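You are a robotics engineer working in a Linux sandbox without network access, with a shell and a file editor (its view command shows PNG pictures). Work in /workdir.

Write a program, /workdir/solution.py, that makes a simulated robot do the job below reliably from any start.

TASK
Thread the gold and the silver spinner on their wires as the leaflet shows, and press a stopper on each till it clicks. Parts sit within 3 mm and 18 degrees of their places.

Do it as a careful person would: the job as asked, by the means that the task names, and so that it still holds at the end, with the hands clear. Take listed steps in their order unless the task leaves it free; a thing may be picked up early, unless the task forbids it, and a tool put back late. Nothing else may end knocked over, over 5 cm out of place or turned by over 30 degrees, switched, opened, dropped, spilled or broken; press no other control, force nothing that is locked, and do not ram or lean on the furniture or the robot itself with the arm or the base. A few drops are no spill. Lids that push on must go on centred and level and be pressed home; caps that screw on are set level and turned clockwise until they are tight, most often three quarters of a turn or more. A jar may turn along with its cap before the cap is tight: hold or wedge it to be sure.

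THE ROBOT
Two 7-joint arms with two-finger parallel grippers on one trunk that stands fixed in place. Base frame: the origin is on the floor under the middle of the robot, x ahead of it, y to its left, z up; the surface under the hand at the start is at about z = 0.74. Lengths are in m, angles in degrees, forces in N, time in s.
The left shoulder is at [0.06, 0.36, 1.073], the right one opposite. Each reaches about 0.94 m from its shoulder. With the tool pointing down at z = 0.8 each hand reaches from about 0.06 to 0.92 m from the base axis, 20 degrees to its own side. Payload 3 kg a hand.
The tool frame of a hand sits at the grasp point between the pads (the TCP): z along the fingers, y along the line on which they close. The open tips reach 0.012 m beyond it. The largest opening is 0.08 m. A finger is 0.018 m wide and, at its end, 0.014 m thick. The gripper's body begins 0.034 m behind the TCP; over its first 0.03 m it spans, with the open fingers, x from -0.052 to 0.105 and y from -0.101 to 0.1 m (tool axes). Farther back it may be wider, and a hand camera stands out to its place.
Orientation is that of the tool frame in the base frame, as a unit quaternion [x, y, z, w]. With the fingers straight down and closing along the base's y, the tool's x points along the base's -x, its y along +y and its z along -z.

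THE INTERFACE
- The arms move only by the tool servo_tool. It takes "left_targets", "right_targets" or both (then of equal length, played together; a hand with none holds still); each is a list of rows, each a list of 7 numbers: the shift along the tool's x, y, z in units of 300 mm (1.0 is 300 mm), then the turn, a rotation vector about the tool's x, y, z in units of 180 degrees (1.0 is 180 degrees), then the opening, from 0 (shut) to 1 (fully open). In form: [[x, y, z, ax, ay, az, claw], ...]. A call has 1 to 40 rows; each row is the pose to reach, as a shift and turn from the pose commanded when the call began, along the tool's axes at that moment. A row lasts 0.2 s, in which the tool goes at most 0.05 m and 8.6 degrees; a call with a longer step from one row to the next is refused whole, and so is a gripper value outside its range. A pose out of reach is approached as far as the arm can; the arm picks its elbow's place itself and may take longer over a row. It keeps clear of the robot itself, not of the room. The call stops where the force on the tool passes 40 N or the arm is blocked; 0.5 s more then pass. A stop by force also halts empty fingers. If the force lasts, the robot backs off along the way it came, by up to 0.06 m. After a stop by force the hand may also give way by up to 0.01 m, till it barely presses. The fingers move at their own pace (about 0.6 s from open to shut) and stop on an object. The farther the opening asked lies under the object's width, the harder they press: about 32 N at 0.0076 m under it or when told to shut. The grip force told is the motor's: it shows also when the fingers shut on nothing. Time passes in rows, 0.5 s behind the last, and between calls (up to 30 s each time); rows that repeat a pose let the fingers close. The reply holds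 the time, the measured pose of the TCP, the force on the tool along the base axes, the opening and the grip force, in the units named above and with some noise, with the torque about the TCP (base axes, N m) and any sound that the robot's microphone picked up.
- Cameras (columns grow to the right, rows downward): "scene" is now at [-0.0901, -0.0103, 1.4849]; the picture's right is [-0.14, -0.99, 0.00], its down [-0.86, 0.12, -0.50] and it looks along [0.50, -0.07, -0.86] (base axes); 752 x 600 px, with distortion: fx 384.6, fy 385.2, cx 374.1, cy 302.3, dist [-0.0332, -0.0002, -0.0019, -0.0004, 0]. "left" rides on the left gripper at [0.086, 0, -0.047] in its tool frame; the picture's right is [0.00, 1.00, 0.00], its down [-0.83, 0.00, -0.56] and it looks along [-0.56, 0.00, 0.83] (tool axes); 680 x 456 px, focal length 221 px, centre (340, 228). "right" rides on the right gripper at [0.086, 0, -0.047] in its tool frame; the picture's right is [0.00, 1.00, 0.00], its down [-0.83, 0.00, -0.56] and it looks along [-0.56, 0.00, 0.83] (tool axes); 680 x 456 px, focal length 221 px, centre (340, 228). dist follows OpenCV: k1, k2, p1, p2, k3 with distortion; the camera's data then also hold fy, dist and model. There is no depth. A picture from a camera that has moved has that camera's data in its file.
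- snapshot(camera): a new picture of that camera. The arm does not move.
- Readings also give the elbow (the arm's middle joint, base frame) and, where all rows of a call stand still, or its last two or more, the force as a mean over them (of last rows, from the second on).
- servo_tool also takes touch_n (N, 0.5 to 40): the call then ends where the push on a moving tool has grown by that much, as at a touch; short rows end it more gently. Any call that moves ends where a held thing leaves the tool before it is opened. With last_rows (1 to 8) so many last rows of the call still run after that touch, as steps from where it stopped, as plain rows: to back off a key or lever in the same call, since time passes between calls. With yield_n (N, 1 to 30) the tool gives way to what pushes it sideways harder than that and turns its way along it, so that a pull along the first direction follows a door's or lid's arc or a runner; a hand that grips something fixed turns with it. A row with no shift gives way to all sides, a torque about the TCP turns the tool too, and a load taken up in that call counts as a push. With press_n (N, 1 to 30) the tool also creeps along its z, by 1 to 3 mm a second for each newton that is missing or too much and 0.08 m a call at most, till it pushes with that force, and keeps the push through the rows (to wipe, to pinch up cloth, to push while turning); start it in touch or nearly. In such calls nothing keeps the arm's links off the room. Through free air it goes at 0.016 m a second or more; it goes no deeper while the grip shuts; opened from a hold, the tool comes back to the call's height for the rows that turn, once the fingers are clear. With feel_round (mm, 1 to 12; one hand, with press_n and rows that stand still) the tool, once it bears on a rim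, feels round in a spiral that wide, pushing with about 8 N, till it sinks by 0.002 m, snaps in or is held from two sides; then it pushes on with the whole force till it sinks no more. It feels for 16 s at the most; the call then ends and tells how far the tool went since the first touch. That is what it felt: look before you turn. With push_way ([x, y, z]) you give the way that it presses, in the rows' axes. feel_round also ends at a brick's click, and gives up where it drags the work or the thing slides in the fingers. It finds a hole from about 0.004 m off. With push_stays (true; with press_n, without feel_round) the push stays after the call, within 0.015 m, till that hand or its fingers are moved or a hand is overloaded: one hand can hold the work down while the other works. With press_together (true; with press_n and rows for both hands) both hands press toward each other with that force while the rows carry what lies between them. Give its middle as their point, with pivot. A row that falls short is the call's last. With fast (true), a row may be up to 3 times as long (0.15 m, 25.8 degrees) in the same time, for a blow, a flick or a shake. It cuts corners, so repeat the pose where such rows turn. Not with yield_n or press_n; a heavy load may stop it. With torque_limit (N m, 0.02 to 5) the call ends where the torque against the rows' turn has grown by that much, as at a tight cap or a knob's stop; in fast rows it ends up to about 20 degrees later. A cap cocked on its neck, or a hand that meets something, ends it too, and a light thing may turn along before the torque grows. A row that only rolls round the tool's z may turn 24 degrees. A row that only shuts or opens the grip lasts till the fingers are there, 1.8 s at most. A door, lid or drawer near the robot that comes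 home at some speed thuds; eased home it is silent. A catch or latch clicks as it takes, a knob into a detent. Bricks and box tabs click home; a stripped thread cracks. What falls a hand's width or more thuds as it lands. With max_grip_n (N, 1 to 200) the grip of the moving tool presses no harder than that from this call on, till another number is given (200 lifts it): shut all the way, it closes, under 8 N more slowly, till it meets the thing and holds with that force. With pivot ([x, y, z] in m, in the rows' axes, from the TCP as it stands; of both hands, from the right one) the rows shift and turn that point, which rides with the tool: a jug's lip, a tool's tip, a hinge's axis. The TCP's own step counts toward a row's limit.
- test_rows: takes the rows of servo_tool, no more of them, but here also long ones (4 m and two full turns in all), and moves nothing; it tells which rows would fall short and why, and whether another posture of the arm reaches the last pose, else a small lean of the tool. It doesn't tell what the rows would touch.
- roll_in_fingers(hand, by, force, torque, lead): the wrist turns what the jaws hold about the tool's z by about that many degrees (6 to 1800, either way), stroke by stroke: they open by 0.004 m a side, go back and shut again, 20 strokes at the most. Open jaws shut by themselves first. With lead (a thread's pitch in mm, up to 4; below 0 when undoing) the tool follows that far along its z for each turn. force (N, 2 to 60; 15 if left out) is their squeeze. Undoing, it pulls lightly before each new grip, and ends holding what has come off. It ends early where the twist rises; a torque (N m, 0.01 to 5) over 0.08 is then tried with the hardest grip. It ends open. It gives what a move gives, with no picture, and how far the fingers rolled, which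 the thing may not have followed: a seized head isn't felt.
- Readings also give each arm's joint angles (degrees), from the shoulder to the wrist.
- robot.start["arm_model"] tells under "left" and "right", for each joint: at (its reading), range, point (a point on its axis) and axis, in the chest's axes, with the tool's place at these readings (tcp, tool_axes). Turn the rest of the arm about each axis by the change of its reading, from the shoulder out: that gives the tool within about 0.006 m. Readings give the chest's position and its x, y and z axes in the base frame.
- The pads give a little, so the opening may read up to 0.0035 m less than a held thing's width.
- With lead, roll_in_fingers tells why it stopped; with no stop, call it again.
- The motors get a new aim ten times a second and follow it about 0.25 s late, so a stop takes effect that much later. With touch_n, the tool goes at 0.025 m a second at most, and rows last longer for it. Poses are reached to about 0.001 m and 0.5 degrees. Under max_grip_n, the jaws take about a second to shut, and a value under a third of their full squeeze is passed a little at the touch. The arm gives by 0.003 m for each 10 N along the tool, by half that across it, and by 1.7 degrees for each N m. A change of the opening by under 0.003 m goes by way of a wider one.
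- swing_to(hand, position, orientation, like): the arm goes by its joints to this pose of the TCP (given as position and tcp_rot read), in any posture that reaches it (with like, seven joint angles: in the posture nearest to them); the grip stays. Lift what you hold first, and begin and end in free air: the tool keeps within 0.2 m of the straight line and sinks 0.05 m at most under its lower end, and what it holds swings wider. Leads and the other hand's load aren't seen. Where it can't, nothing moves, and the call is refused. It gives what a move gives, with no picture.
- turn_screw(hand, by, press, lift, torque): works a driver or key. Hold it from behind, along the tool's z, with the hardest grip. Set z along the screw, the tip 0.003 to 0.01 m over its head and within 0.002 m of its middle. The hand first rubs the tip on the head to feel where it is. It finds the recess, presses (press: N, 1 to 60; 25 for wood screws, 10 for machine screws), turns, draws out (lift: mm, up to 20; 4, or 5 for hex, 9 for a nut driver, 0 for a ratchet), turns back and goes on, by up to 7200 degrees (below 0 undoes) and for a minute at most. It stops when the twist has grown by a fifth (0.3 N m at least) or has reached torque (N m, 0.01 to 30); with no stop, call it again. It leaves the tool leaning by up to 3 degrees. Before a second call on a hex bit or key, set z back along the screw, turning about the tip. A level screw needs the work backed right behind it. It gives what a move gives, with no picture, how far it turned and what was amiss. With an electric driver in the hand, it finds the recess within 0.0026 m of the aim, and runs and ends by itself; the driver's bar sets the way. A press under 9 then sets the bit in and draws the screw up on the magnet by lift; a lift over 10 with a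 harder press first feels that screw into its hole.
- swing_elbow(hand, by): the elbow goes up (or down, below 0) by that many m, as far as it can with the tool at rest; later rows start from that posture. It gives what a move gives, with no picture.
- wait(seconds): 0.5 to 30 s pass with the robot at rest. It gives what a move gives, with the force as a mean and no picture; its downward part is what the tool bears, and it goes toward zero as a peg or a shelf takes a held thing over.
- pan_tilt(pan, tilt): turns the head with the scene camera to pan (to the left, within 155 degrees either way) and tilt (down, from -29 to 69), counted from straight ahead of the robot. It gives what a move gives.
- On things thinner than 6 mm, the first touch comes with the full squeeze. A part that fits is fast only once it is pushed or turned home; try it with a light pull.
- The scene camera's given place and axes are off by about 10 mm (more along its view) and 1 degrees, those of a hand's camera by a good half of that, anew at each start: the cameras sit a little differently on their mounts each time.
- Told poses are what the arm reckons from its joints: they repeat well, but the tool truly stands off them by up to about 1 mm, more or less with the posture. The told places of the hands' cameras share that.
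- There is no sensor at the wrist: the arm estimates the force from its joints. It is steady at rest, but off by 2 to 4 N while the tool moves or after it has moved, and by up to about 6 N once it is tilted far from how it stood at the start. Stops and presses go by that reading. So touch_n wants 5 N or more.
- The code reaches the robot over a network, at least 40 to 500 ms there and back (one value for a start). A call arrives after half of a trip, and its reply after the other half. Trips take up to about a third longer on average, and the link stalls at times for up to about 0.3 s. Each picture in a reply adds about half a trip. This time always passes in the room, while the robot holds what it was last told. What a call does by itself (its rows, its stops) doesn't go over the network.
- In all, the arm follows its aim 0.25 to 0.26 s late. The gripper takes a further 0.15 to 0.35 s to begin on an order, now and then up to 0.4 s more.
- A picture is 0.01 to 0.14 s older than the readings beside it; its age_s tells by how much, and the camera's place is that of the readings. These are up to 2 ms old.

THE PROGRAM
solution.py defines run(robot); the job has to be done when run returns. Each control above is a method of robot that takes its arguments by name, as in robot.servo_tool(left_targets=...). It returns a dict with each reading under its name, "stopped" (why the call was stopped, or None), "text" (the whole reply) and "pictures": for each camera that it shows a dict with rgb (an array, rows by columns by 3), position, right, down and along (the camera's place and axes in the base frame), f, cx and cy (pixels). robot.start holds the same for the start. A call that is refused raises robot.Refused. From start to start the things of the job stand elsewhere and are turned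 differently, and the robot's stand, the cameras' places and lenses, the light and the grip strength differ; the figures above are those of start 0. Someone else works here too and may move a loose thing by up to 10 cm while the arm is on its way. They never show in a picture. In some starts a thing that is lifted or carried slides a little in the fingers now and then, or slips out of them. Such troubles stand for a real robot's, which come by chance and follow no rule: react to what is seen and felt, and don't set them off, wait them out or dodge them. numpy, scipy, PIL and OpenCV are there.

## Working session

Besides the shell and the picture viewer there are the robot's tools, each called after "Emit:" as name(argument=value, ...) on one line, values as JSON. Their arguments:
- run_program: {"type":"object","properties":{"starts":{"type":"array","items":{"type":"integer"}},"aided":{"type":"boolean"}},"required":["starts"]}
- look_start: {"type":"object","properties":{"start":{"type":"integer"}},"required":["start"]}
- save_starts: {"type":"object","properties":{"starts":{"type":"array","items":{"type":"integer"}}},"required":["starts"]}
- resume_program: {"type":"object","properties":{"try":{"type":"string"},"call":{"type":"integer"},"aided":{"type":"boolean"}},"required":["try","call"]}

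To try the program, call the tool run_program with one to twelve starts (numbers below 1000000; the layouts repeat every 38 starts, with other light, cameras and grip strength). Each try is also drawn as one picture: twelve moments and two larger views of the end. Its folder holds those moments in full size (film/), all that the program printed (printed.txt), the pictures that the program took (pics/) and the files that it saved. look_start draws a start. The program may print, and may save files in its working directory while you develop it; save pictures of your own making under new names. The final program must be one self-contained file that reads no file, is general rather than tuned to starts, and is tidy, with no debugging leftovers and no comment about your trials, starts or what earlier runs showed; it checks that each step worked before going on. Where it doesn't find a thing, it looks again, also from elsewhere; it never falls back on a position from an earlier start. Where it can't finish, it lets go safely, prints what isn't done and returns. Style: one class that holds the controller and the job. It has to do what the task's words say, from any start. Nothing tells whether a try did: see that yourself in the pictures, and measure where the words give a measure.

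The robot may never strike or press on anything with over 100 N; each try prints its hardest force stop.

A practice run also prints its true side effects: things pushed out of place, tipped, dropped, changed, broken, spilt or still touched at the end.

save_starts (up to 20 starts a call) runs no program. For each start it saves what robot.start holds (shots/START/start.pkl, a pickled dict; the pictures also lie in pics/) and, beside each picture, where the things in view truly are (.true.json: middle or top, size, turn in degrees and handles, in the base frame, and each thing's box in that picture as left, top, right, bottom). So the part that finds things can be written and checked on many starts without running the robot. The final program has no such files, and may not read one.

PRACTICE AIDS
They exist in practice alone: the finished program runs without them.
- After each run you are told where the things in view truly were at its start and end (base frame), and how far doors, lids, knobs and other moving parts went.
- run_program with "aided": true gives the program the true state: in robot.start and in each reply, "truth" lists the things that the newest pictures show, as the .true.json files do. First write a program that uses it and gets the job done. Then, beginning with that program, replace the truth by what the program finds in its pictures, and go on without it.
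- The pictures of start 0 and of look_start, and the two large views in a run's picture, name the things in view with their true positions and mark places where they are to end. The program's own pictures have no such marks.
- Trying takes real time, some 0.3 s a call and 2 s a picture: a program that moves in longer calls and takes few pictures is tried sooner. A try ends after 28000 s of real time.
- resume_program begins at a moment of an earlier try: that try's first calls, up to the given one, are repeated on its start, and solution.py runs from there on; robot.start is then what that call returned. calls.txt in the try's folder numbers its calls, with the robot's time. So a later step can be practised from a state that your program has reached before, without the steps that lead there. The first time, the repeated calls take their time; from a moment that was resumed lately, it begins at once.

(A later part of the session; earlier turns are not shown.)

```bash
cd /workdir && cat src/55_find.py src/52_relief.py src/40_arm.py
```

```text
# ---------------------------------------------------------------- finding the parts
# A sighting holds a part's sort and pose, and a rating of how well the views bear it out.

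def cloud_of(sighting):
    return apply(sighting.pose, np.vstack([sighting.sort.core, sighting.sort.leaf]))


def middle_of(sighting):
    return apply(sighting.pose, sighting.sort.middle)


def over_ground(bench, points):
    """The places, straight over or under some points, at which a resting part's middle would be."""
    return points * [1, 1, 0] + np.multiply.outer(TABLE + (bench.ground[cells(points)] + 7.0) * MM, Z)


def find_spots(views, bench):
    """Places where most views agree that something small lies, the most striking first."""
    xs, ys = spaced(-0.39, 0.39, 2 * MM), spaced(-0.59, 0.59, 2 * MM)
    points = over_ground(bench, apply(bench.table, grid(xs, ys, [0]))).reshape(len(xs), len(ys), 3)
    layers = []
    for view in views:
        colours = colours_at(view, points)
        colours[np.linalg.norm(points - place_of(view.camera), axis=-1) > 0.55] = np.nan
        nearest = ndimage.distance_transform_edt(np.isnan(colours[..., 0]), return_distances=False, return_indices=True)
        usual = cv2.medianBlur(np.uint8(np.nan_to_num(colours[tuple(nearest)])), 25)
        layers.append(np.linalg.norm(tint(colours) - tint(usual), axis=-1))
    count = np.isfinite(layers).sum(0)
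    agreed = np.take_along_axis(np.sort(layers, axis=0), count[None] * 2 // 5, axis=0)[0]
    contrast = cv2.GaussianBlur(np.nan_to_num(agreed) * (count > 1), (0, 0), 1.7)
    strokes = [cv2.line(np.zeros((33, 33), np.uint8), 16 - end, 16 + end, 1)
               for end in np.rint(16 * spun(np.arange(0, 180, 7.5))[:, :2, 0]).astype(int)]
    contrast -= np.max([cv2.morphologyEx(contrast, cv2.MORPH_OPEN, stroke) for stroke in strokes], axis=0)
    along, behind, _ = np.moveaxis(apply(inverse(bench.leaflet), points), -1, 0)
    in_reach = np.min([length(points - shoulder(hand)) for hand in SIDE], axis=0) < 1.0
    possible = in_reach & ((behind < -4 * MM) | (np.abs(along) > 216 * MM))
    peaks = (contrast == cv2.dilate(contrast, np.ones((7, 7)))) & (contrast > 0.05) & possible
    return points[peaks][np.argsort(-contrast[peaks])[:60]]


def shows(view, points, ground):
    """Whether most of some points are in a view's picture, with no ground in the way."""
    points = np.atleast_2d(points)
    rays = np.linspace(points + 2 * MM * Z, place_of(view.camera), 100, axis=1)
    return np.mean(in_picture(view, points) & (headroom(ground, rays) > 0)) > 0.6


def nearest_windows(views, centre, radius, count, ground):
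    """Windows on a place from the closest views that show it."""
    showing = [view for view in views if shows(view, centre, ground)]
    showing.sort(key=lambda view: length(place_of(view.camera) - centre))
    return windows(showing[:count], centre, radius)


def clear_views(sighting, views, ground):
    return [view for view in views if shows(view, apply(sighting.pose, sighting.sort.inside), ground)]


def tints_at(points, centre, radius, views):
    """The tints of points, with their lightness counted from that of a circle round them."""
    return np.nanmedian([tint(colours_at(view, points)) - np.nanmedian(tint(colours_at(view, centre + circle(radius, 16)))[:, 0]) * X
                         for view in views], axis=0)


def off_colour(sort, tints, evenly_lit=True):
    """The squared distance of tints from a sort's, in units of their usual spread; lightness tells in even light alone."""
    spread = ([0.15 if evenly_lit else np.inf, 0.1, 0.14] + 0.15 * np.abs(sort.colour)) * (1 + sort.gleam * np.array([1.5, 0, 0.3]))
    return np.nan_to_num(np.sum(((tints - sort.colour) / spread) ** 2, axis=-1), nan=50)


def bore_evidence(sort, frames, views):
    """How dark the bore shows where a batch of poses puts it; below zero if it ought to show and doesn't."""
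    total = np.zeros(len(frames))
    for view, end in itertools.product(views, sort.mouths):
        hole, lip = (tint(colours_at(view, apply(frames, circle(radius * MM, 8) + end * (sort.half - depth * MM) * Z)))[..., 0]
                     for radius, depth in ((0.8, 0.7), (3.3, 0.2)))
        facing = end * np.sum(frames[:, :3, 2] * unit(place_of(view.camera) - place_of(frames)), axis=1)
        total += np.clip(2.5 * facing - 0.6, 0, 1) * np.nan_to_num(np.tanh(np.percentile(lip, 35, axis=1) - hole.mean(1)) - 0.15)
    return total


def bore_turned(sort, frame, views, within=90):
    """A bead's pose, leant by up to so many degrees to where its bore shows best, and the evidence for that."""
    leans = square(within, within / 15)
    frames = frame @ pose(turn=rotation(leans[length(leans) <= within] * DEG))
    evidence = bore_evidence(sort, frames, views)
    return frames[evidence.argmax()], evidence.max()


def rest_poses(sort, places, angles, ground):
    """Poses in which a part lies with its middle over these places, turned by rows of yaw, roll and tilt (in degrees)."""
    frames = (pose(places, Rotation.from_euler("ZXY", angles * DEG).as_matrix()) @ pose(-sort.middle)).reshape(-1, 4, 4)
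    on_core = np.hypot(*sort.outside[:, :2].T) < sort.radius + MM
    lifts = TABLE + ground[cells(place_of(frames))] * MM - apply(frames, sort.outside[on_core])[..., 2].min(1)
    leaf = clearances(ground, apply(frames, sort.outside[~on_core]))
    return shifted(frames, np.outer(np.clip(-leaf.min(1, initial=1), lifts, lifts + 10 * MM), Z))


def on_peg(frame, bench):
    return length((peg_tops(bench) - place_of(frame))[:, :2]).min() < 5 * MM


def rated(sort, frame, views, evenly_lit=True):
    colour = np.nanmedian(tints_at(apply(frame, sort.inside), apply(frame, sort.middle), sort.extent + 8 * MM, views), axis=0)
    rating = score(sort.shape, frame[None], views)[0] - 0.02 * off_colour(sort, colour, evenly_lit)
    return Record(sort=sort, pose=frame, rating=rating)


def hovering(sort, frame, ground):
    """How far a pose has a part over the ground; below zero, how far it has it sunk."""
    outside = apply(frame, sort.outside)
    sunk = TABLE + ground[cells(outside)].min() * MM - outside[:, 2].min()
    return -sunk if sunk > 0 else max(headroom(ground, outside) - MM, 0)


def unrest(sort, frame, ground):
    """How much it counts against a pose that the part couldn't stay in it."""
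    height = frame[2, 3] - TABLE - ground[cells(apply(frame, sort.outside))].max() * MM
    aloft = max(abs(hovering(sort, frame, ground)) - 2 * MM, height - 14 * MM, 0)
    return 0.02 * aloft / MM + max(abs(frame[2, 1]) - 0.3, 0) / 2


def fit_at_rest(sort, tilt, spot, views, ground, spread):
    """The pose and score of a part that lies at about a tilt within spread of a spot.

    A blade may also lean on something, and is sought a second time closely round the first find.
    """
    closest = min(views, key=lambda view: project(view, spot)[1])
    pixel, ray = project(closest, spot)[1] / closest.f, spot - place_of(closest.camera)
    step, is_blade = sort.extent / 6 + MM, sort.family == "blade"
    slack = np.array([4 * MM, 4 * MM, *((3 * MM, 0.3, 0.3) if is_blade else (0.6 * MM, 0, 0)), 0.2])
    leans = (BLADE_LEANS if is_blade else np.zeros((1, 3)))[:, None]
    angles = np.vstack(leans + grid(np.arange(0, 360, 15 if tilt % 180 else 360), [0], [tilt]))
    guesses = rest_poses(sort, spot + square(spread, step)[:, None], angles, ground)
    frame, quality = fit(sort.shape, guesses, views, slack, reach=max(0.6 * step / pixel, 1.5), keep=40)
    if is_blade:
        angles = np.vstack(leans + grid(yaw_of(frame) + spaced(-16, 16, 4), [0], [tilt]))
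        guesses = rest_poses(sort, apply(frame, sort.middle) + square(3 * MM, 1.5 * MM)[:, None], angles, ground)
        frame, quality = fit(sort.shape, [frame, *guesses], views, slack, reach=max(MM / pixel, 1.5), keep=20)
    grounded = frame, quality
    for _ in range(2 * is_blade):
        if abs(lift := hovering(sort, grounded[0], ground)) > 0.5 * MM:
            grounded = fit(sort.shape, shifted(grounded[0], -lift * ray / ray[2]), views, slack * [1, 1, 0, 1, 1, 1], reach=2)
    return grounded if grounded[1] > quality - 0.05 else (frame, quality)


def sight(sort, spot, views, bench, spread):
    """The best sighting of a resting part within spread of a spot."""
    options = []
    for tilt in sort.tilts:
        frame, quality = fit_at_rest(sort, tilt, spot, views, bench.ground, spread)
        doubt = unrest(sort, frame, bench.ground)
        bore = bore_evidence(sort, frame[None], views)[0] / len(views) * (sort.family != "blade")
        weakest = min(score(sort.shape, frame[None], [view])[0] for view in views)
        options.append(((quality + weakest + bore) / 2 - doubt + 0.04 * (tilt == sort.tilts[0]), frame, doubt))
    _, frame, doubt = max(options, key=lambda option: option[0])
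    if sort.family == "bead" and not on_peg(frame, bench):
        rolled, _ = bore_turned(sort, frame, views)
        frame = rolled if angle_between(rolled[:3, 2], Z) > 18 * DEG else frame
    sighting = rated(sort, frame, views)
    return altered(sighting, rating=sighting.rating - doubt)


def in_doubt(sighting, views, bench):
    """Whether it takes a look from another side to tell how a resting part lies."""
    sort, tilted = sighting.sort, sighting.pose[2, 2] < 0.95
    bore_tells = (sort.family == "bead" and not on_peg(sighting.pose, bench)) or (sort.family == "stopper" and tilted)
    return (len(clear_views(sighting, views, bench.ground)) < 2 or (tilted and len(views) < 4)
            or (bore_tells and bore_evidence(sort, sighting.pose[None], views)[0] < 0.35))


def sight_on_wire(step, wire, jig, views):
    """The best sighting of a step's part on its wire, from a little under its seat to well over it."""
    sort = STEPS[step][wire]
    heights, spins = grid(seat_height(step) + spaced(-3, 15, 1.5) * MM, np.arange(0, 360, 5 if len(sort.leaf) else 360)).T
    near = windows(views, place_of(on_wire(jig, wire, heights.mean())), 2 * sort.extent + 20 * MM)
    slack = [0.3 * MM, 0.3 * MM, 2 * MM, 0.02, 0.02, 0.1]
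    droop = pose(turn=rotation(DROOP * (step == BLADE_STEP) * Y))
    frame, _ = fit(sort.shape, on_wire(jig, wire, heights, spins) @ droop, near, slack, reach=2)
    return rated(sort, frame, near, evenly_lit=False)


def sight_in_hand(held, view, slide, pitch):
    """Fits a sighting in the tool frame to a view, given how far it may have slid and turned (in degrees)."""
    sort, ray = held.sort, unit((place_of(held.pose) - place_of(inverse(view.tool) @ view.camera)) * [1, 0, 1])
    axes = pose(place_of(held.pose), np.column_stack([ray, Y, np.cross(ray, Y)]))
    own = inverse(axes) @ held.pose
    near = windows([altered(view, camera=inverse(view.tool @ axes) @ view.camera)], apply(own, sort.middle),
                   sort.extent + 15 * MM)
    spin = pitch * (sort.family == "blade")
    slides, pitches, spins = grid(spaced(-slide, slide, MM), spaced(-pitch, pitch, 10), spaced(-spin, spin, 2.5)).T
    guesses = pose(np.outer(slides, Z), rotation(np.outer(pitches, Y) * DEG)) @ own @ pose(turn=spun(spins))
    frame, rating = fit(sort.detail, guesses, near, [0, 0.3 * MM, 0.2 * MM, 0.01, 0.004 * pitch, 0.01], reach=1.5)
    frame = axes @ frame
    return altered(held, pose=shifted(frame, -frame[1, 3] * Y), rating=rating)


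def overlap(one, other):
    """Whether two sightings claim the same room."""
    first, second = (apply(sighting.pose, sighting.sort.inside) for sighting in (one, other))
    return np.linalg.norm(first[:, None, :2] - second[:, :2], axis=-1).min() < 2 * MM or (
        np.linalg.norm((place_of(one.pose) - place_of(other.pose))[:2]) < 7 * MM)


def sightings_at(spot, sorts, views, bench):
    """What may lie at a spot: sightings of the sorts whose colour is there, if in plain view and off the wires."""
    near = nearest_windows(views, spot, 45 * MM, 4, bench.ground)
    wires = apply(bench.jig, [-WIRE_X * X, WIRE_X * X])
    if len(near) > 1:
        tints = tints_at(spot + grid(*[spaced(-6, 6, 3)] * 2, [0, 6]) * MM, spot, 25 * MM, near)
        for sort in sorts:
            if off_colour(sort, tints).min() < 6:
                seen = sight(sort, spot, near, bench, 4 * MM + 0.65 * sort.extent)
                if clear_views(seen, near, bench.ground)[1:] and length((wires - middle_of(seen))[:, :2]).min() > 11 * MM:
                    yield seen


def find_parts(sorts, views, bench, refuted, known=(), place=None):
    """The known sightings and more, for as many of the sorts as show anywhere or, plainly, round a place.

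    Refuted sightings count against their like.
    """
    def merit(sighting):
        return sighting.rating - 0.1 * sum(old.sort is sighting.sort and overlap(old, sighting) for old in refuted)

    def choose(least):
        wanted, found = list(sorts), list(known)
        for sighting in sorted(candidates, key=lambda sighting: -merit(sighting) - 8 * sighting.sort.extent):
            places = [k for k, sort in enumerate(wanted) if sort is sighting.sort]
            if places and merit(sighting) > least and not any(overlap(sighting, other) for other in found):
                del wanted[places[0]]
                found.append(sighting)
        return found, {sort.name: sort for sort in wanted}.values()

    sheet = apply(bench.leaflet, grid([-212, 212], [0], [30, 322]) @ np.array([X, Y, LEAFLET_UP]) * MM)
    views = [altered(view, hidden=view.hidden | covered(view, sheet)) for view in views]
    candidates, spots = [], find_spots(views, bench)
    if place is not None:
        spots = [over_ground(bench, place), *spots[length((spots - place)[:, :2]) < 0.2]]
    for spot in spots:
        sure, open_sorts = choose(0.5)
        if open_sorts and all(length((cloud_of(sighting) - spot)[:, :2]).min() > 3 * MM for sighting in sure):
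            candidates += sightings_at(spot, open_sorts, views, bench)
    return choose(0.22 if place is None else 0.27)[0]


# ---------------------------------------------------------------- the bench as a relief
# A relief holds, for each square millimetre of the floor plan, how many millimetres things rise over the table.

RELIEF_ORIGIN, RELIEF_SIZE, WALL = np.array([0.0, -0.9]), (1300, 1800), 255
PIN, COLLAR = turned([(1.3, 0), (0, 0)]), turned([(4, 15), (0, 15)])


def cells(points):
    index = np.clip(np.rint((points[..., :2] - RELIEF_ORIGIN) / MM).astype(np.int32), 0, np.subtract(RELIEF_SIZE, 1))
    return index[..., 0], index[..., 1]


def heaped(relief, clouds):
    """The relief with clouds of points heaped on it."""
    relief = relief.copy()
    for points in clouds:
        np.maximum.at(relief, cells(points), np.uint8(np.clip(np.rint((points[..., 2] - TABLE) / MM), 0, WALL)))
    return relief


def clearances(relief, points):
    level = relief[cells(points)]
    return points[..., 2] - TABLE - np.where(level == WALL, 1.0, level * MM)


def headroom(relief, points):
    """How far the lowest of some points is over the relief."""
    return clearances(relief, points).min(-1)


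def peg_tops(bench):
    return np.vstack([apply(board, PEGS * [mirror, 1, 1] * MM) for board, mirror in zip(bench.boards, (-1, 1))])


def ground_of(bench):
    """The relief of all that a part can lie on; beside and behind the table it is walled."""
    relief = np.full(RELIEF_SIZE, WALL, np.uint8)
    corners = apply(bench.table, [(-1.2, -0.6, 0), (0.4, -0.6, 0), (0.4, 0.6, 0), (-1.2, 0.6, 0)])
    cv2.fillConvexPoly(relief, np.transpose(cells(corners)[::-1]).astype(np.int32), 0)
    sheet = block((-212, 0, 0), (212, 0, 320), 0.7) @ np.array([X, Y, LEAFLET_UP])
    return heaped(relief, [apply(bench.leaflet, sheet), apply(bench.jig, block((-100, -37.5, 25), (100, 37.5, 25), 0.7)),
                           apply(np.array(bench.boards), block((-100, -90, 9), (100, 90, 9), 0.7)),
                           COLLAR + peg_tops(bench)[:, None] * [1, 1, 0] + TABLE * Z])


def obstacles(bench, clouds, wires=(0, 1)):
    """Reliefs of the bench with its pegs, wires and further clouds, widened by each of the hand's margins."""
    tops = peg_tops(bench)[:, None]
    posts = tops[tops[:, 0, 2] > TABLE + 50 * MM] + turned([(3.5, -14), (0, -14)])
    chucks = [apply(on_wire(bench.jig, wire, CHUCK_TOP), turned([(9.5, 0), (0, 0)])) for wire in (0, 1)]
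    tips = [apply(on_wire(bench.jig, wire, WIRE_TIP), PIN) for wire in wires]
    relief = heaped(bench.ground, [PIN + tops, posts, *chucks, *tips, *clouds])
    return {margin: cv2.dilate(relief, cv2.getStructuringElement(cv2.MORPH_ELLIPSE, (2 * margin + 1,) * 2))
            for margin in (1, 3, 6, 14)}


# ---------------------------------------------------------------- the arms

SIDE = {"left": 1, "right": -1}
FINGERS_DOWN = np.diag([-1.0, 1.0, -1.0])
WIDE = 0.05  # an opening at which the fingers are out of the camera's way
EASY_POSTURE = [0, -20, 0, 130, 0, 70, 0]  # joint angles in degrees, with the elbow over the shoulder
# Tool poses of the left hand: x, y, z, yaw, pitch.
PARK, HOME = (0.36, 0.36, 1.17, 0, 0), (0.5, 0.2, 1.1, 0, 10)
SURVEY = [HOME, (0.5, 0.32, 0.96, 0, 0), (0.68, 0.33, 0.93, -80, 25), (0.7, 0.3, 0.93, -10, 10),
          (0.68, 0.15, 0.94, -60, -10), (0.7, 0.08, 0.93, 0, 15), (0.55, 0.12, 0.94, 50, 0), (0.5, 0.12, 0.96, 0, 10)]


def attitude(yaw, pitch=0.0):
    """A tool turn, from degrees. At yaw 0 the camera is on the robot's side; pitch turns its gaze downward."""
    return rotation(np.multiply.outer(yaw, Z * DEG)) @ FINGERS_DOWN @ rotation(np.multiply.outer(pitch, Y * DEG))


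def own_side(hand, x, y, z, yaw, pitch):
    """A tool pose given for the left hand, mirrored for the right one."""
    return pose([x, SIDE[hand] * y, z], attitude(SIDE[hand] * yaw, pitch))


def shoulder(hand):
    return np.array([0.06, 0.36 * SIDE[hand], 1.073])


def lean_and_yaw(hand, tool):
    """The tool's lean from straight down (a rotation vector), and its yaw within the wrist's range."""
    along = tool[:3, 2]
    lean = unit(np.cross(-Z, along)) * angle_between(-Z, along)
    across = rotation(-lean) @ tool[:3, 1]
    out = place_of(tool) - shoulder(hand)
    middle = np.arctan2(out[1], out[0]) - SIDE[hand] * 45 * DEG
    return lean, middle + (np.arctan2(-across[0], across[1]) - middle + np.pi) % (2 * np.pi) - np.pi


def way(hand, start, goal, step=0.045):
    """Evenly spaced tool poses after start up to goal, turning the way that the wrist can go."""
    (lean0, yaw0), (lean1, yaw1) = lean_and_yaw(hand, start), lean_and_yaw(hand, goal)
    count = max(1, np.linalg.norm(place_of(goal) - place_of(start)) / step,
                (np.linalg.norm(lean1 - lean0) + abs(yaw1 - yaw0)) / (8.3 * DEG))
    share = np.linspace(0, 1, 1 + int(np.ceil(count)))[1:, None]
    return pose(place_of(start) + share * (place_of(goal) - place_of(start)),
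                rotation(lean0 + share * (lean1 - lean0)) @ rotation((yaw0 + share * (yaw1 - yaw0)) * Z) @ FINGERS_DOWN)


def rows_for(start, poses, opening):
    """The rows that lead through poses; their turns keep growing past half a turn."""
    steps = inverse(start) @ poses
    turns = rotation_vector(turn_of(steps))
    for earlier, turn in itertools.pairwise(turns):
        if length(turn - earlier) > np.pi:
            turn -= 2 * np.pi * unit(turn)
    return np.column_stack([place_of(steps) / 0.3, turns / np.pi, np.full(len(steps), opening / 0.08)]).tolist()
```

```bash
cd /workdir && cat src/60_plan.py src/50_scene.py
```

```text
# ---------------------------------------------------------------- planning grips
# A grip is the tool's pose in a part's frame. Costs have no unit: about 1 is a slight drawback.

UNFIT = 25.0
GAPS = {7 * MM: 0.0, 3 * MM: 1.5}
PUSHING = (6 * MM, 78 * MM)  # the openings at which the fingers push a part, together or singly
FINGER = np.vstack([grid([-9, 9], [0, 20], [12]) * MM, sparse(block((-9, 0, -34), (9, 20, 12), 2.6))])
UPPER_HAND = sparse(np.vstack([
    block((-22, -102, -125), (22, 102, -34), 10), block((-52, -18, -85), (-28, 18, -45), 10),
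    block((70, -13, -87), (110, 13, -43), 10), block((25, -13, -95), (70, 13, -65), 10),
    block((-25, -100, -170), (25, 0, -130), 13), drum(47, -300, -100, 13)]))
FOREARM = sparse(np.vstack([block((-52, -125, -160), (52, 55, 0), 21), drum(52, -125, 55, 21)[:, [0, 2, 1]]]))


def fingers(inner, outer):
    """Points on the room that the fingers take up between two openings."""
    x, y, z = FINGER.T
    y = inner / 2 + y / (20 * MM) * ((outer - inner) / 2 + np.interp(z, [-34 * MM, 12 * MM], [28 * MM, 14 * MM]))
    return np.column_stack([x, y, z, x, -y, z]).reshape(-1, 3)


def wrist_of(hand, tools):
    """Frames in the wrist, with y along its hinge and z along the forearm, for the posture with the elbow up."""
    along = tools[..., :3, 2]
    flange = place_of(tools) - 0.207 * along - shoulder(hand)
    wrist = 0.9 * flange
    for _ in range(3):
        reach, level = np.clip(length(wrist), 0.15, 0.719)[..., None], unit(np.cross(wrist, Z))
        dip = 12 * DEG + np.arccos((reach ** 2 + 0.393 ** 2 - 0.327 ** 2) / (2 * 0.393 * reach))
        forearm = np.cos(dip) * unit(wrist) + np.sin(dip) * np.cross(unit(wrist), level)
        straight = np.interp(dot(along, forearm), [0.6, 0.85], [0, 0.5])[..., None]
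        offset = unit(np.cross(np.cross(along, forearm) + straight * level, along))
        wrist = flange - 0.088 * offset
    hinge = np.cross(along, offset)
    return pose(shoulder(hand) + wrist, np.stack([np.cross(hinge, forearm), hinge, forearm], -1))


def excess(value, easy, hard):
    """A cost that is 0 up to an easy value and 4 at a hard one."""
    return 4 * np.maximum((value - easy) / (hard - easy), 0) ** 2


def strain(hand, tools):
    """The cost of the postures that tool poses take."""
    wrists = wrist_of(hand, tools)
    out, hinge = place_of(wrists) - shoulder(hand), wrists[..., :3, 1]
    roll = np.arctan2(dot(hinge, tools[..., :3, 0]), dot(hinge, tools[..., :3, 1])) / DEG
    twist = np.abs((roll - 45 * SIDE[hand]) % 360 - 180)
    return (sum(excess(length(out), *span) for span in ((0.35, 0.27), (0.5, 1.1), (0.695, 0.717), (0.717, 0.72)))
            + excess(twist, 45, 400) + excess(twist, 125, 152)
            + excess(angle_between(hinge, np.cross(out, Z)), 70 * DEG, 125 * DEG)
            + excess(angle_between(wrists[..., :3, 2], tools[..., :3, 2]), 35 * DEG, -25 * DEG)
            + excess(-SIDE[hand] * np.arctan2(out[..., 1], out[..., 0]), 40 * DEG, 65 * DEG))


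def crowding(hand, tools, jaws, reliefs, count=None):
    """The cost of how near the hand comes to things, or a lower bound on it from so many points of each piece."""
    tips, upper = apply(tools, jaws[:count]), apply(tools, UPPER_HAND[:count])
    under_arm = headroom(reliefs[14], apply(wrist_of(hand, tools), FOREARM[:count]))
    return (excess(headroom(reliefs[1], tips), 1.6 * MM, 0.4 * MM)
            + np.minimum(excess(headroom(reliefs[3], tips), 0.5 * MM, -MM), 3)
            + excess(headroom(reliefs[6], upper), 5 * MM, 2 * MM)
            + np.minimum(excess(headroom(reliefs[14], upper), 10 * MM, 0), 2)
            + excess(under_arm, 20 * MM, 5 * MM) + excess(under_arm, 5 * MM, 2.5 * MM))


def worst(costs):
    """For each of some options, the highest cost along its path."""
    return costs.max(tuple(range(1, costs.ndim)))


def best_stance(hand, tools, costs, width, reliefs, limit=UNFIT):
    """The cheapest of some tool poses, or paths, with the jaws about a part of that width; None if all pass the limit."""
    best = None
    for gap, gap_cost in GAPS.items():
        jaws, some = fingers(width - MM, width + 2 * gap), np.flatnonzero(costs + gap_cost < limit)
        if not len(some):
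            break
        bounds = costs[some] + gap_cost + worst(crowding(hand, tools[some], jaws, reliefs, 60))
        for bound, index in sorted(zip(bounds, some)):
            if bound >= limit:
                break
            cost = costs[index] + gap_cost + crowding(hand, tools[index], jaws, reliefs).max()
            if cost < limit:
                limit = cost
                best = Record(hand=hand, cost=cost, index=index, tool=tools[index], opening=width + 2 * gap)
    return best


def best_stroke(paths, costs, width, reliefs, aversion, limit=UNFIT):
    """The cheapest of some paths of the tool, with either hand, or None."""
    strokes = [best_stance(hand, paths, costs + worst(strain(hand, paths) + aversion(hand, paths)), width, reliefs, limit)
               for hand in SIDE]
    return min(filter(None, strokes), key=lambda stroke: stroke.cost, default=None)


def bumps(hand, tools, opening, relief):
    """How many points of the hand, its load and the forearm come too near to the relief at these tool poses."""
    body = np.vstack([UPPER_HAND, block((-30, -15 - opening / 2 / MM, 0), (30, 15 + opening / 2 / MM, 40), 15)])
    return sum(np.count_nonzero(clearances(relief, points) < 15 * MM)
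               for points in (apply(tools, body), apply(wrist_of(hand, tools), FOREARM)))


def plan_route(hand, start, goal, opening, relief):
    """Waypoints from one tool pose to another: straight up, across as high as need be, and straight down."""
    routes = []
    for detour, level in itertools.product(([], [own_side(hand, *HOME)]), spaced(min(start[2, 3], goal[2, 3]), 1.1, 0.025)):
        first, last = (shifted(end, max(level - end[2, 3], 0) * Z) for end in (start, goal))
        stops = [first, *(pose(place_of(via), turn_of(end)) for via in detour for end in (first, last)), last]
        across = np.vstack([way(hand, one, other, 0.015) for one, other in itertools.pairwise(stops)])
        routes.append((bumps(hand, across, opening, relief), stops + [goal]))
        if routes[-1][0] == 0:
            break
    return min(routes, key=lambda route: route[0])[1]


def hold(poses, width, spins=(0,), waist=0.0, leaf=np.empty((0, 3))):
    """A way to hold a part: the poses that it can be taken to have, its width between the pads, and the
    tool's possible spins about them."""
    return Record(poses=np.reshape(poses, (-1, 4, 4)), width=width, spins=spins, waist=waist, leaf=leaf)


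def both_ways(most, step):
    return np.add.outer([0, 180], spaced(-most, most, step)).ravel()


def spun_round(frame):
    """A frame turned about its z in even steps, beginning with its y level."""
    return frame @ pose(turn=spun(np.arctan2(frame[2, 1], frame[2, 0]) / DEG + np.arange(0, 360, 15)))


def true_hold(sighting):
    """The hold across the bore, which threading needs."""
    sort, frames = sighting.sort, spun_round(sighting.pose)
    if sort.family == "blade":
        return hold(sighting.pose, 2 * sort.radius, both_ways(40, 10), leaf=sort.leaf)
    if sort.family == "bead":
        frames = np.vstack([frames, frames @ pose(turn=FINGERS_DOWN)])
    return hold(frames, 2 * sort.radius, waist=sort.waist)


def rough_holds(sighting):
    """Holds that are only good for laying a part elsewhere; their poses are about upright, whatever the part's is."""
    sort, frame = sighting.sort, true_hold(sighting).poses[0]
    middle = pose(apply(frame, sort.waist * Z), spun(yaw_of(frame)))
    if sort.family == "blade":
        return [hold(rolled, 2 * sort.radius + 2 * MM, both_ways(40, 10), leaf=apply(inverse(rolled) @ frame, sort.leaf))
                for rolled in middle @ pose(MM * Z, rotation(np.outer([0, -13, 13], DEG * X)))]
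    if sort.family == "body" and abs(frame[2, 2]) < 0.7:
        return [hold(middle, 2 * sort.radius + 2 * MM, both_ways(40, 10))]
    return [hold(spun_round(middle), 2 * min(sort.extent, sort.radius + 3 * MM))]


def pinches(leaf, grip):
    x, y, z = apply(inverse(grip), leaf).T
    return np.any((np.abs(x) < 9.5 * MM) & (z < 12.5 * MM) & (np.abs(y) > 3.5 * MM))


def lean_of(tools):
    return angle_between(tools[..., :3, 2], -Z) / DEG


def plan_carry(holds, reliefs, goal, aversion, limit=5):
    """The best hand and grip to bring a part from among the reliefs to one of a goal's poses, or None.

    A goal has poses, their costs and its own reliefs; aversion(hand, tools) gives further costs.
    """
    offsets = grid(spaced(-6, 6, 1.5), [0], spaced(3, 9, 1))
    offset_costs = (offsets[:, 0] / 4) ** 2 + ((offsets[:, 2] - 4) / 3.5) ** 2
    best = None
    for held, hand in itertools.product(holds, sorted(SIDE, key=lambda hand: -SIDE[hand] * holds[0].poses[0, 1, 3])):
        spin, pitch = grid(held.spins, spaced(-100, 100, 10)).T
        grips = pose(held.waist * Z, attitude(spin, pitch))
        grip_costs = np.add.outer(6 * np.sin(spin * DEG) ** 2, offset_costs)
        picks, places = held.poses @ grips[:, None], goal.poses @ grips[:, None]
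        pick_costs = (strain(hand, picks) + aversion(hand, picks) + excess(lean_of(picks), 42, 55)
                      + excess(np.abs(picks[..., 2, 1]), 0, 0.4))
        place_costs = strain(hand, places) + aversion(hand, places) + excess(lean_of(places), 0, 110) + goal.costs
        bounds = grip_costs[..., None] + (pick_costs + place_costs.min(1)[:, None])[:, None]
        options = np.argwhere(bounds < limit)
        tools = picks[options[:, 0], options[:, 2]] @ pose(-offsets[options[:, 1]] * MM)
        jaws = fingers(held.width - MM, held.width + 2 * min(GAPS))
        bounds = bounds[tuple(options.T)] + crowding(hand, tools, jaws, reliefs, 20)
        for n in np.argsort(bounds):
            g, k, p = options[n]
            grip, spare = grips[g] @ pose(-offsets[k] * MM), limit - grip_costs[g, k]
            if bounds[n] >= 0.9 * limit:
                break
            if pinches(held.leaf, grip):
                continue
            pick = best_stance(hand, tools[[n]], pick_costs[g, [p]], held.width, reliefs, spare - place_costs[g].min())
            place = pick and best_stance(hand, goal.poses @ grip, place_costs[g], held.width, goal.reliefs,
                                         spare - pick.cost)
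            if place:
                limit = grip_costs[g, k] + pick.cost + place.cost
                best = Record(hand=hand, grip=grip, width=held.width, pick=pick, place=place, cost=limit)
    return best if best or limit == UNFIT else plan_carry(holds, reliefs, goal, aversion, UNFIT)


def wire_goal(jig, wire, step, reliefs):
    """Where a part may be let go on its wire. A blade had best point outward at once."""
    sort, seat = STEPS[step][wire], seat_height(step)
    lowest = max(seat + 1.5 * MM, WIRE_TIP - 26 * MM)
    heights = [seat] if sort.family == "stopper" else np.arange(lowest, WIRE_TIP - sort.half, 4 * MM)[:4]
    height, spin = grid(heights, np.arange(-165, 181, 15)).T
    costs = (height - height[0]) / (12 * MM) + (sort.family == "blade") * (spin != 0) * (5 + np.abs(spin) / 60)
    return Record(poses=on_wire(jig, wire, height, spin), costs=costs, reliefs=reliefs, heights=height, spins=spin)


def table_goal(bench, reliefs, near, height, tilt):
    """Poses at that height and tilt over a free patch of the table, in easy reach and not far from a place."""
    room = cv2.distanceTransform(np.uint8(reliefs[1] == 0), cv2.DIST_L2, 5) * MM
    spots = grid(spaced(max(0.42, bench.table[0, 3] - 0.3), 0.68, 0.01), spaced(-0.35, 0.25, 0.01), [TABLE + height])
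    spot = spots[np.argmax(np.minimum(room[cells(spots)], 0.08) - 0.05 * length(spots - near))]
    return Record(poses=pose(spot, spun(np.arange(0, 360, 15)) @ rotation(tilt * DEG * Y)), costs=0, reliefs=reliefs)


# ---------------------------------------------------------------- finding the fixtures

FLAT = [10 * MM, 10 * MM, 0, 0, 0, 3 * DEG]


def standing(xs, ys, yaws):
    """Poses on the table for all combinations of these places and yaws (in degrees)."""
    rows = grid(xs, ys, [TABLE], yaws)
    return pose(rows[:, :3], spun(rows[:, 3]))


def find_fixture(form, guesses, views):
    """Searches the two highest views for a large thing, then fits it to all."""
    highest = sorted(views, key=lambda view: -view.camera[2, 3])[:2]
    rough, _ = fit(form, guesses, highest, FLAT, reach=5)
    return fit(form, shifted(rough, square(12, 3) * MM), views, FLAT, keep=10)


def find_fixtures(views):
    """The table, the leaflet, the left and the right board and the jig, or None if one of them doesn't show."""
    jigs = [jig for view in views for jig, quality in [find_jig(view, jig_shape())] if quality > 0.3]
    if not jigs:
        return None
    found = [find_fixture(TABLE_SHAPE, standing(spaced(0.45, 1.0, 0.01), spaced(-0.3, 0.3, 0.01), [-3, 0, 3]), views)]
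    x, y, _ = place_of(found[0][0])
    found.append(find_fixture(LEAFLET_SHAPE, standing(x + spaced(0.05, 0.3, 0.012), y + spaced(-0.2, 0.2, 0.012),
                                                      spaced(-108, -72, 3)), views))
    for side in (1, -1):
        found.append(find_fixture(BOARD_SHAPE, standing(x + spaced(-0.18, 0.15, 0.012), y + side * spaced(0.1, 0.42, 0.012),
                                                        spaced(-120, -60, 6)), views))
    (table, leaflet, *boards, jig), scores = zip(*found, fit(jig_shape(), jigs, views, FLAT))
    return Record(table=table, leaflet=leaflet, boards=boards, jig=jig) if min(scores) > 0.3 else None


def table_white(views):
    """The gains that make the table grey in these views."""
    points = grid(spaced(0.4, 0.8, 0.02), spaced(-0.52, 0.44, 0.02), [TABLE])
    colours = np.vstack([colours_at(view, points) for view in views]) + 1
    return np.nanmedian(colours.mean(1, keepdims=True) / colours, axis=0)


def colours_at(view, points):
    """The colours that points have in a view; NaN where they are hidden."""
    pixels = project(view, points)[0]
    layers = [ndimage.map_coordinates(view.rgb[..., k], [pixels[..., 1], pixels[..., 0]], np.float32, order=1)
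              for k in range(3)]
    return np.where(pixel_index(view, pixels)[2][..., None], np.stack(layers, -1), np.nan)


def tint(colours):
    """Log lightness, redness and yellowness."""
    return np.log(colours + np.float32(4)) @ np.float32([[0.35, 1, 0.5], [0.5, -1, 0.5], [0.15, 0, -1]])


def label_guesses(view):
    """Poses of the jig that would put its gold label on a yellow patch of the view."""
    _, red, yellow = np.moveaxis(tint(cv2.blur(view.rgb, (3, 3))), -1, 0)
    mask = cv2.morphologyEx(np.uint8((yellow > 0.7) & (red < 0.5) & ~view.hidden), cv2.MORPH_CLOSE, np.ones((5, 5)))
    _, _, stats, centres = cv2.connectedComponentsWithStats(mask)
    rays = np.insert((centres[1:] - view.centre) / view.f, 2, 1, axis=1) @ turn_of(view.camera).T
    depths = (TABLE + 25 * MM - view.camera[2, 3]) / rays[:, 2]
    areas = stats[1:, cv2.CC_STAT_AREA] * (depths / view.f / MM) ** 2
    labels = (place_of(view.camera) + depths[:, None] * rays)[(depths > 0) & (areas > 200) & (areas < 3000)]
    turns = spun(np.arange(0, 360, 4))
    offsets = pose(grid(spaced(43, 67, 4), [25.4], [-25]) * MM)
    return (pose(labels[:, None, None], turns[:, None]) @ offsets).reshape(-1, 4, 4)


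def find_jig(view, form, former=None):
    """The jig's pose and score from one view; it is sought only as far from a former pose as a hand might push it."""
    guesses = label_guesses(view)
    if former is not None:
        guesses = guesses[(length(place_of(guesses) - place_of(former)) < 0.13) & (guesses[:, :3, 0] @ former[:3, 0] > 0.5)]
    return fit(form, guesses, [view], FLAT, reach=4) if len(guesses) else (None, 0.0)
```

```bash
cd /workdir && cat src/30_vision.py; cat dev/trace.py; cat dev/exp10.py; cat dev/rep.py
```

```text
# ---------------------------------------------------------------- fitting shapes to pictures
# A view: rgb, camera (pose; x right, y down, z along), f, centre, hidden (a mask), and the marks found in it.

DIRECTIONS = 12


def project(view, points):
    """Pixels and depths of points."""
    local = np.tensordot(turn_of(view.camera), points - place_of(view.camera), (0, -1))
    depth = np.maximum(local[2], 1e-3)
    return np.stack([view.centre[k] + view.f * local[k] / depth for k in (0, 1)], -1), depth


def pixel_index(view, pixels):
    """Row and column of pixels, and whether they show the scene."""
    rows, columns = view.hidden.shape
    row = np.clip(np.rint(pixels[..., 1]), 0, rows - 1).astype(int)
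    column = np.clip(np.rint(pixels[..., 0]), 0, columns - 1).astype(int)
    return row, column, ~view.hidden[row, column]


def in_picture(view, points):
    return pixel_index(view, project(view, points)[0])[2]


def pictured(form, frame, view):
    """As much of a shape as a view has in its picture."""
    creases, flanks = (rows[in_picture(view, apply(frame, rows[:, :3]))] for rows in (form.creases, form.flanks))
    return altered(form, creases=creases, flanks=flanks)


def grain_of(response):
    size = np.linalg.norm(np.atleast_3d(response)[::2, ::2], axis=-1)
    return max(np.sqrt(np.mean(size[size <= np.percentile(size, 70)] ** 2)), 2.0)


def edge_field(smooth):
    """The strength and direction of steps in brightness and colour."""
    slopes = [cv2.Sobel(smooth, -1, *order) for order in ((1, 0), (0, 1))]
    opponents = np.float32([[0.58, 0.58, 0.58], [1.3, 0, -1.3], [0.75, -1.5, 0.75]]) / grain_of(slopes[0])
    across, down = (cv2.transform(slope, opponents) for slope in slopes)
    a, b = (across ** 2 - down ** 2).sum(2), 2 * (across * down).sum(2)
    return np.sqrt(np.hypot(a, b)), np.arctan2(b, a) / 2


def stripe_field(smooth):
    """The strength and direction of thin dark lines."""
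    xx, xy, yy = (cv2.Sobel(smooth.sum(2), -1, *order) for order in ((2, 0), (1, 1), (0, 2)))
    return np.minimum(xx + yy, np.hypot(xx - yy, 2 * xy)).clip(0) / grain_of(xx), np.arctan2(2 * xy, xx - yy) / 2


def find_marks(rgb, field):
    """The crests of a field as rows of (column, row, weight) and, for each direction, a map of the nearest one."""
    strength, angle = field(cv2.GaussianBlur(rgb.astype(np.float32), (0, 0), 0.8))
    row, column = np.indices(strength.shape, dtype=np.float32)
    cosine, sine = np.cos(angle), np.sin(angle)
    ahead, behind, far_ahead, far_behind = (
        cv2.remap(strength, column + step * cosine, row + step * sine, cv2.INTER_LINEAR) for step in (1, -1, 3, -3))
    crisp = strength - 1.3 * np.minimum(far_ahead, far_behind)
    peak = (strength > ahead) & (strength >= behind) & (crisp > 2.2)
    offset = 0.5 * (ahead - behind)[peak] / (2 * strength - ahead - behind)[peak]
    rows = np.stack([column[peak] + offset * cosine[peak], row[peak] + offset * sine[peak],
                     crisp[peak] / (crisp[peak] + 3)], 1)
    number = np.cumsum(peak).reshape(peak.shape)
    nearest = np.zeros((DIRECTIONS, *peak.shape), np.min_scalar_type(len(rows)))
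    for k in range(DIRECTIONS):
        alike = peak & (np.abs(np.cos(angle - k * np.pi / DIRECTIONS)) > np.cos(21 * DEG))
        closest = ndimage.distance_transform_edt(~alike, return_distances=False, return_indices=True)
        nearest[k] = (number * alike)[tuple(closest)]
    return np.vstack([np.zeros(3), rows]), nearest


def nearest_marks(view, field, index):
    if field not in view.marks:
        view.marks[field] = find_marks(view.rgb, field)
    rows, nearest = view.marks[field]
    return rows.take(nearest[tuple(index)], axis=0)


def match(form, poses, view, width):
    """Pairs a shape's outline with a view's marks; width is the reach of a pairing in pixels."""
    points, normals, seen = outline(form, poses, place_of(view.camera))
    pixels, depth = project(view, points)
    row, column, shown = pixel_index(view, pixels)
    flat = normals @ view.camera[:3, :2]
    scale = length(flat) + 1e-12
    direction = np.rint(np.arctan2(flat[..., 1], flat[..., 0]) * DIRECTIONS / np.pi).astype(int) % DIRECTIONS
    index = np.array([direction, row, column])
    marks = nearest_marks(view, edge_field, index)
    if form.stripes:
        marks[:, :form.stripes] = nearest_marks(view, stripe_field, index[..., :form.stripes])
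    gap = marks[..., :2] - pixels
    miss = dot(gap, flat) / scale
    aside = np.maximum(dot(gap, gap) - miss ** 2 - 0.5, 0)
    support = (seen & shown) * marks[..., 2] * np.exp(-(miss ** 2 + 0.5 * aside) / (2 * width ** 2))
    return Record(points=points, pull=normals * (view.f / (depth * scale))[..., None], miss=miss,
                  support=support, seen=seen, shown=seen & shown)


def score(form, poses, views, width=0.8):
    """The share of a shape's outline that the views bear out, for a batch of poses."""
    support, count = np.zeros(len(poses)), np.zeros(len(poses))
    for view in views:
        for start in range(0, len(poses), 500):
            batch = slice(start, start + 500)
            pairs = match(form, poses[batch], view, width)
            support[batch] += pairs.support.sum(1)
            count[batch] += pairs.shown.sum(1) + 0.1 * pairs.seen.sum(1) / len(views)
    return support / np.maximum(count, 1)


def refine(form, poses, views, slack, widths, anchors=None):
    """Draws a batch of poses onto the edges.

    slack holds the standard deviations of a pose about its anchor: three shifts and three turns.
    """
    anchors = poses if anchors is None else anchors
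    stiffness = 1 / np.maximum(slack, 1e-6) ** 2
    for width in widths:
        drift = np.hstack([place_of(poses) - place_of(anchors),
                           rotation_vector(turn_of(poses) @ np.swapaxes(turn_of(anchors), -1, -2))])
        system, force = np.diag(stiffness) + np.zeros((len(poses), 6, 6)), -stiffness * drift
        for view in views:
            pairs = match(form, poses, view, width)
            slope = np.concatenate([pairs.pull, np.cross(pairs.points - place_of(poses)[:, None], pairs.pull)], -1)
            weighted = np.swapaxes(slope * (pairs.support / width ** 2)[..., None], 1, 2)
            system = system + weighted @ slope
            force = force + (weighted @ pairs.miss[..., None])[..., 0]
        step = np.linalg.solve(system, force[..., None])[..., 0]
        poses = pose(place_of(poses) + step[:, :3], rotation(step[:, 3:]) @ turn_of(poses))
    return poses


def fit(form, guesses, views, slack, reach=3.0, keep=60):
    """The pose that explains the edges best, and its score; reach is how many pixels a guess may be off."""
    guesses = anchors = np.reshape(guesses, (-1, 4, 4))
    for width in np.geomspace(reach, 0.8, 4):
        if len(guesses) > keep:
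            best = np.argsort(-score(form, guesses, views, width))[:keep]
            guesses, anchors = guesses[best], anchors[best]
        guesses = refine(form, guesses, views, slack, [width] * 3, anchors)
        keep = max(keep // 2, 4)
    scores = score(form, guesses, views)
    return guesses[scores.argmax()], scores.max()




# ---- development tracing (not part of the final program)
import sys,pickle,time,functools,traceback,warnings
warnings.simplefilter('ignore',RuntimeWarning)
np.set_printoptions(precision=1,suppress=True,linewidth=200)
cv2.setNumThreads(1)
_LIMIT=1300; _J=None; _shots=[]; _n=[0]; _truth={}
def _log(*a): print('%4d %5.0f'%(_n[0],_J.reading['time_s'] if _J else 0),*a,flush=True)
def _p(P): return '%s t%.0f y%.0f'%(place_of(P)*1e3,angle_between(P[:3,2],Z)/DEG,np.arctan2(P[1,0],P[0,0])/DEG)
def _true(sort,near):
    c=[t for t in _truth.get('now',[]) if t['name'].replace('spinner ','').replace('wire ','grey ')==sort.name]
    return min(c,key=lambda t:length(near-t['centre'])) if c else None
def _err(s,T=np.eye(4)):
    m=apply(T,middle_of(s)); t=_true(s.sort,m)
    return ' TRUE err %s t%d y%d'%((m-t['centre'])@turn_of(T)*1e3,t['tilt'],t['yaw']) if t else ''
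def _wrap(name,say,cls=None):
    f=getattr(cls,name) if cls else globals()[name]
    @functools.wraps(f)
    def g(*a,**k):
        t0=time.process_time(); r=f(*a,**k); m=say(r,*a,**k)
        if m: _log(name,m,'(%.0fs)'%(time.process_time()-t0) if time.process_time()-t0>3 else '')
        return r
    setattr(cls,name,g) if cls else globals().__setitem__(name,g)
def _pitch(T): return round(np.arctan2(T[2,0],-T[2,2])/DEG)
def _dump(tag,**k): pickle.dump((tag,_n[0],k),open('log.pkl','ab'))
def _ss(s): return (s.sort.name,s.pose)
def _state(J): return dict(mounts=J.mounts,gains=J.gains,hand=J.hand,opening=J.opening,surveys=J.surveys,bench=J.bench and {k:v for k,v in vars(J.bench).items() if k!='ground'},loose=[_ss(s) for s in J.loose],stacks=[[_ss(s) for s in st] for st in J.stacks],held=J.held and _ss(J.held))
_wrap('plan_carry',lambda p,*a:'NONE' if not p else '%s c%.1f(%.1f,%.1f) p%d>%d w%d o%s'%(p.hand[0],p.cost,p.pick.cost,p.place.cost,_pitch(p.pick.tool),_pitch(p.place.tool),p.width*1e3,place_of(inverse(p.grip))[::2]*1e3))
_wrap('plan_push',lambda p,part,*a:'NONE' if not p else '%s c%.1f o%d lean%.0f by %s -> %s'%(p.hand[0],3*p.pick.cost,p.pick.opening*1e3,lean_of(p.pick.tool),place_of(p.place.tool-p.pick.tool)[:2]*1e3,_p(pushed(part,np.array([[p.pick.tool,p.place.tool]]),p.pick.opening)[0,-1])))
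_wrap('choose_plan',lambda p,*a:p.deed!='thread' and '%s %.1f'%(p.deed,p.cost),SpinnerJob)
_wrap('sight',lambda s,k,c,V,*a:sys._getframe(2).f_code.co_name=='observe' and '%.2f/%.2f b%.2f %s%s'%(s.rating,rated(s.sort,s.pose,V[-1:]).rating,bore_evidence(s.sort,s.pose[None],V)[0],_p(s.pose),_err(s)))
_wrap('sight_on_wire',lambda s,step,w,*a:'%s %.2f dz%.1f %s%s'%(s.sort.name,s.rating,(s.pose[2,3]-TABLE-seat_height(step))*1e3,_p(s.pose),_err(s)))
_wrap('sight_in_hand',lambda s,h,*a:'%.2f moved %s turned %s%s'%(s.rating,(place_of(s.pose)-place_of(h.pose))*1e3,rotation_vector(turn_of(s.pose)@turn_of(h.pose).T)/DEG,_err(s,_J.tool())))
_wrap('find_parts',lambda F,W,*a:'%d of %d '%(len(F),len(W))+' '.join('%s:%.2f'%(f.sort.name[:4],f.rating) for f in F if f.rating<.45))
_wrap('place_jig',lambda r,J,jig:_p(jig),SpinnerJob)
_wrap('fit_jig',lambda r,J,v:'%s %.2f %s'%(r,score(J.jig_form(),J.bench.jig[None],v)[0],_p(J.bench.jig)),SpinnerJob)
_wrap('can_reach',lambda r,*a:not r and 'NO',SpinnerJob)
_wrap('set_jaws',lambda r,J,o,**k:not o and 'width %.1f F%s'%(J.read('gripper_width')*1e3,J.read('wrist_force')),SpinnerJob)
class _Robot:
    def __init__(s,r): s.r=r; s.start=r.start; s.Refused=r.Refused; s.track=[]
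    def __getattr__(s,name):
        def f(**k):
            r=getattr(s.r,name)(**k); _n[0]+=1
            if name=='snapshot':
                _truth['now']=r.get('truth',[]); p=r['pictures'][k['camera']]; fr=sys._getframe(1); fr=fr.f_back if fr.f_code.co_name=='look' else fr
                _dump('shot',by=fr.f_code.co_name,picture={**p,'rgb':cv2.imencode('.png',p['rgb'])[1]},tool=_J.tool(),width=_J.read('gripper_width'),truth=_truth['now'],**_state(_J))
            elif name=='servo_tool':
                s.track.append((r[_J.hand+'_position'][2]*1e3,r[_J.hand+'_wrist_force']))
                if r['stopped'] or r.get('heard'): _log('  !',(r['stopped'] or '').replace('the force on the tool','F').split(';')[0][11:75],r.get('heard'),np.array(r[_J.hand+'_position'])*1e3,r[_J.hand+'_wrist_force'])
            elif name=='test_rows' and 'short' in r['text']: _log('  ',r['text'][:150])
            return r
        return f
_creep=SpinnerJob.creep
def _c(J,*a,**k):
    J.robot.track=[]; r=_creep(J,*a,**k); T=J.robot.track; _log('creep',r,' '.join('%.1f:%.0f/%.0f'%(z,f[2]-T[0][1][2],length(np.subtract(f,T[0][1])[:2])) for z,f in T)); return r
SpinnerJob.creep=_c
_add=SpinnerJob.add_part
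def _a(J,wire):
    if _n[0]>_LIMIT: raise LookupError('dev limit')
    _log('=====',STEPS[len(J.stacks[wire])][wire].name); _dump('state',time=J.reading['time_s'],at=J.reading['left_position']+J.reading['right_position'],**_state(J)); return _add(J,wire)
SpinnerJob.add_part=_a
def _restore(J,k):
    K={s.name:s for st in STEPS for s in st}; S=lambda a:Record(sort=K[a[0]],pose=a[1],rating=.5)
    J.mounts,J.gains,J.hand,J.opening,J.surveys=k['mounts'],k['gains'],k['hand'],k['opening'],k['surveys']
    J.bench=Record(**k['bench']); J.place_jig(J.bench.jig); J.loose=[S(a) for a in k['loose']]; J.stacks=tuple([S(a) for a in st] for st in k['stacks']); J.held=k['held'] and S(k['held'])
def _records(path):
    with open(path,'rb') as f:
        while f.peek(1): yield pickle.load(f)
def _main(J): J.run()
def run(robot):
    global _J
    if 'arm_model' not in robot.start or robot.start.get('time_s',9)>1: robot.start={**robot.wait(seconds=.5),'pictures':pickle.load(open('/workdir/shots/0/start.pkl','rb'))['pictures']}
    out=sys.stdout; sys.stdout=open('out.txt','w'); _J=J=SpinnerJob(_Robot(robot))
    try:
        if robot.start['time_s']>1:
            import glob
            at=robot.start['left_position']+robot.start['right_position']
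            C=[(length(np.subtract(k['at'],at)),n,k) for d in open('/workdir/dev/resume.txt').read().split() for t,n,k in _records(f'/workdir/runs/{d}/log.pkl') if t=='state']
            d,_n[0],k=min(C,key=lambda c:c[0]); _log('resumed',d); _restore(J,k)
        _main(J)
    except Exception: print(traceback.format_exc()); print('CRASH',traceback.format_exc()[-300:],file=out)
    finally: _log('END cpu %.0f'%time.process_time(),[len(s) for s in J.stacks]); _dump('state',time=J.reading['time_s'],at=J.reading['left_position']+J.reading['right_position'],**_state(J)); sys.stdout=out
def _main(J):
    J.survey()
    for w in (0,1):
        sort=STEPS[4][w]; J.goal_on=lambda wire:wire_goal(J.bench.jig,wire,4,J.reliefs(wires=[1-wire]))
        for k in range(7):
            _log('=====',sort.name)
            try:
                part=J.locate(sort)
                if k==0 and J.choose_plan(part,w).deed!='push': break
                plan=J.approach(part,w)
                if plan.deed=='push': J.push(part,plan); continue
                _log('READY',plan.deed,plan.cost)
                if plan.deed=='lay': J.pick_up(part,plan); J.set_down(plan.place.tool); continue
                break
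            except RuntimeError as e: _log('Setback',e); J.recover()
exec(open('/workdir/dev/lib.py').read())
import re
for d in sorted(sum((glob.glob('runs/'+a+'*') for a in sys.argv[1:]),[])):
    L=open(d+'/out.txt').read().split('\n'); o=[]; cur=''; 
    for l in L:
        if '=====' in l:
            name=l.split('===== ')[1]
            if name==cur and 'stop' not in name: o.append('again %s@%s'%(name,l.split()[0]))
            cur=name; n=l.split()[0]
        elif l.startswith(('Setback','Not','Trace')) or 'Error' in l: o.append('[%s] %s'%(n,l.replace('Setback: ','')[:110]))
        elif ' END ' in l: o.insert(0,' '.join(l.split()))
    dz=[float(x) for x in re.findall(r' dz(\S+)',' '.join(L))]
    print(d[5:],'; '.join(o),'| NO',sum('can_reach NO' in l for l in L),'miss',sum('creep False' in l for l in L),'dz %.1f..%.1f'%(min(dz+[0]),max(dz+[0])))
```

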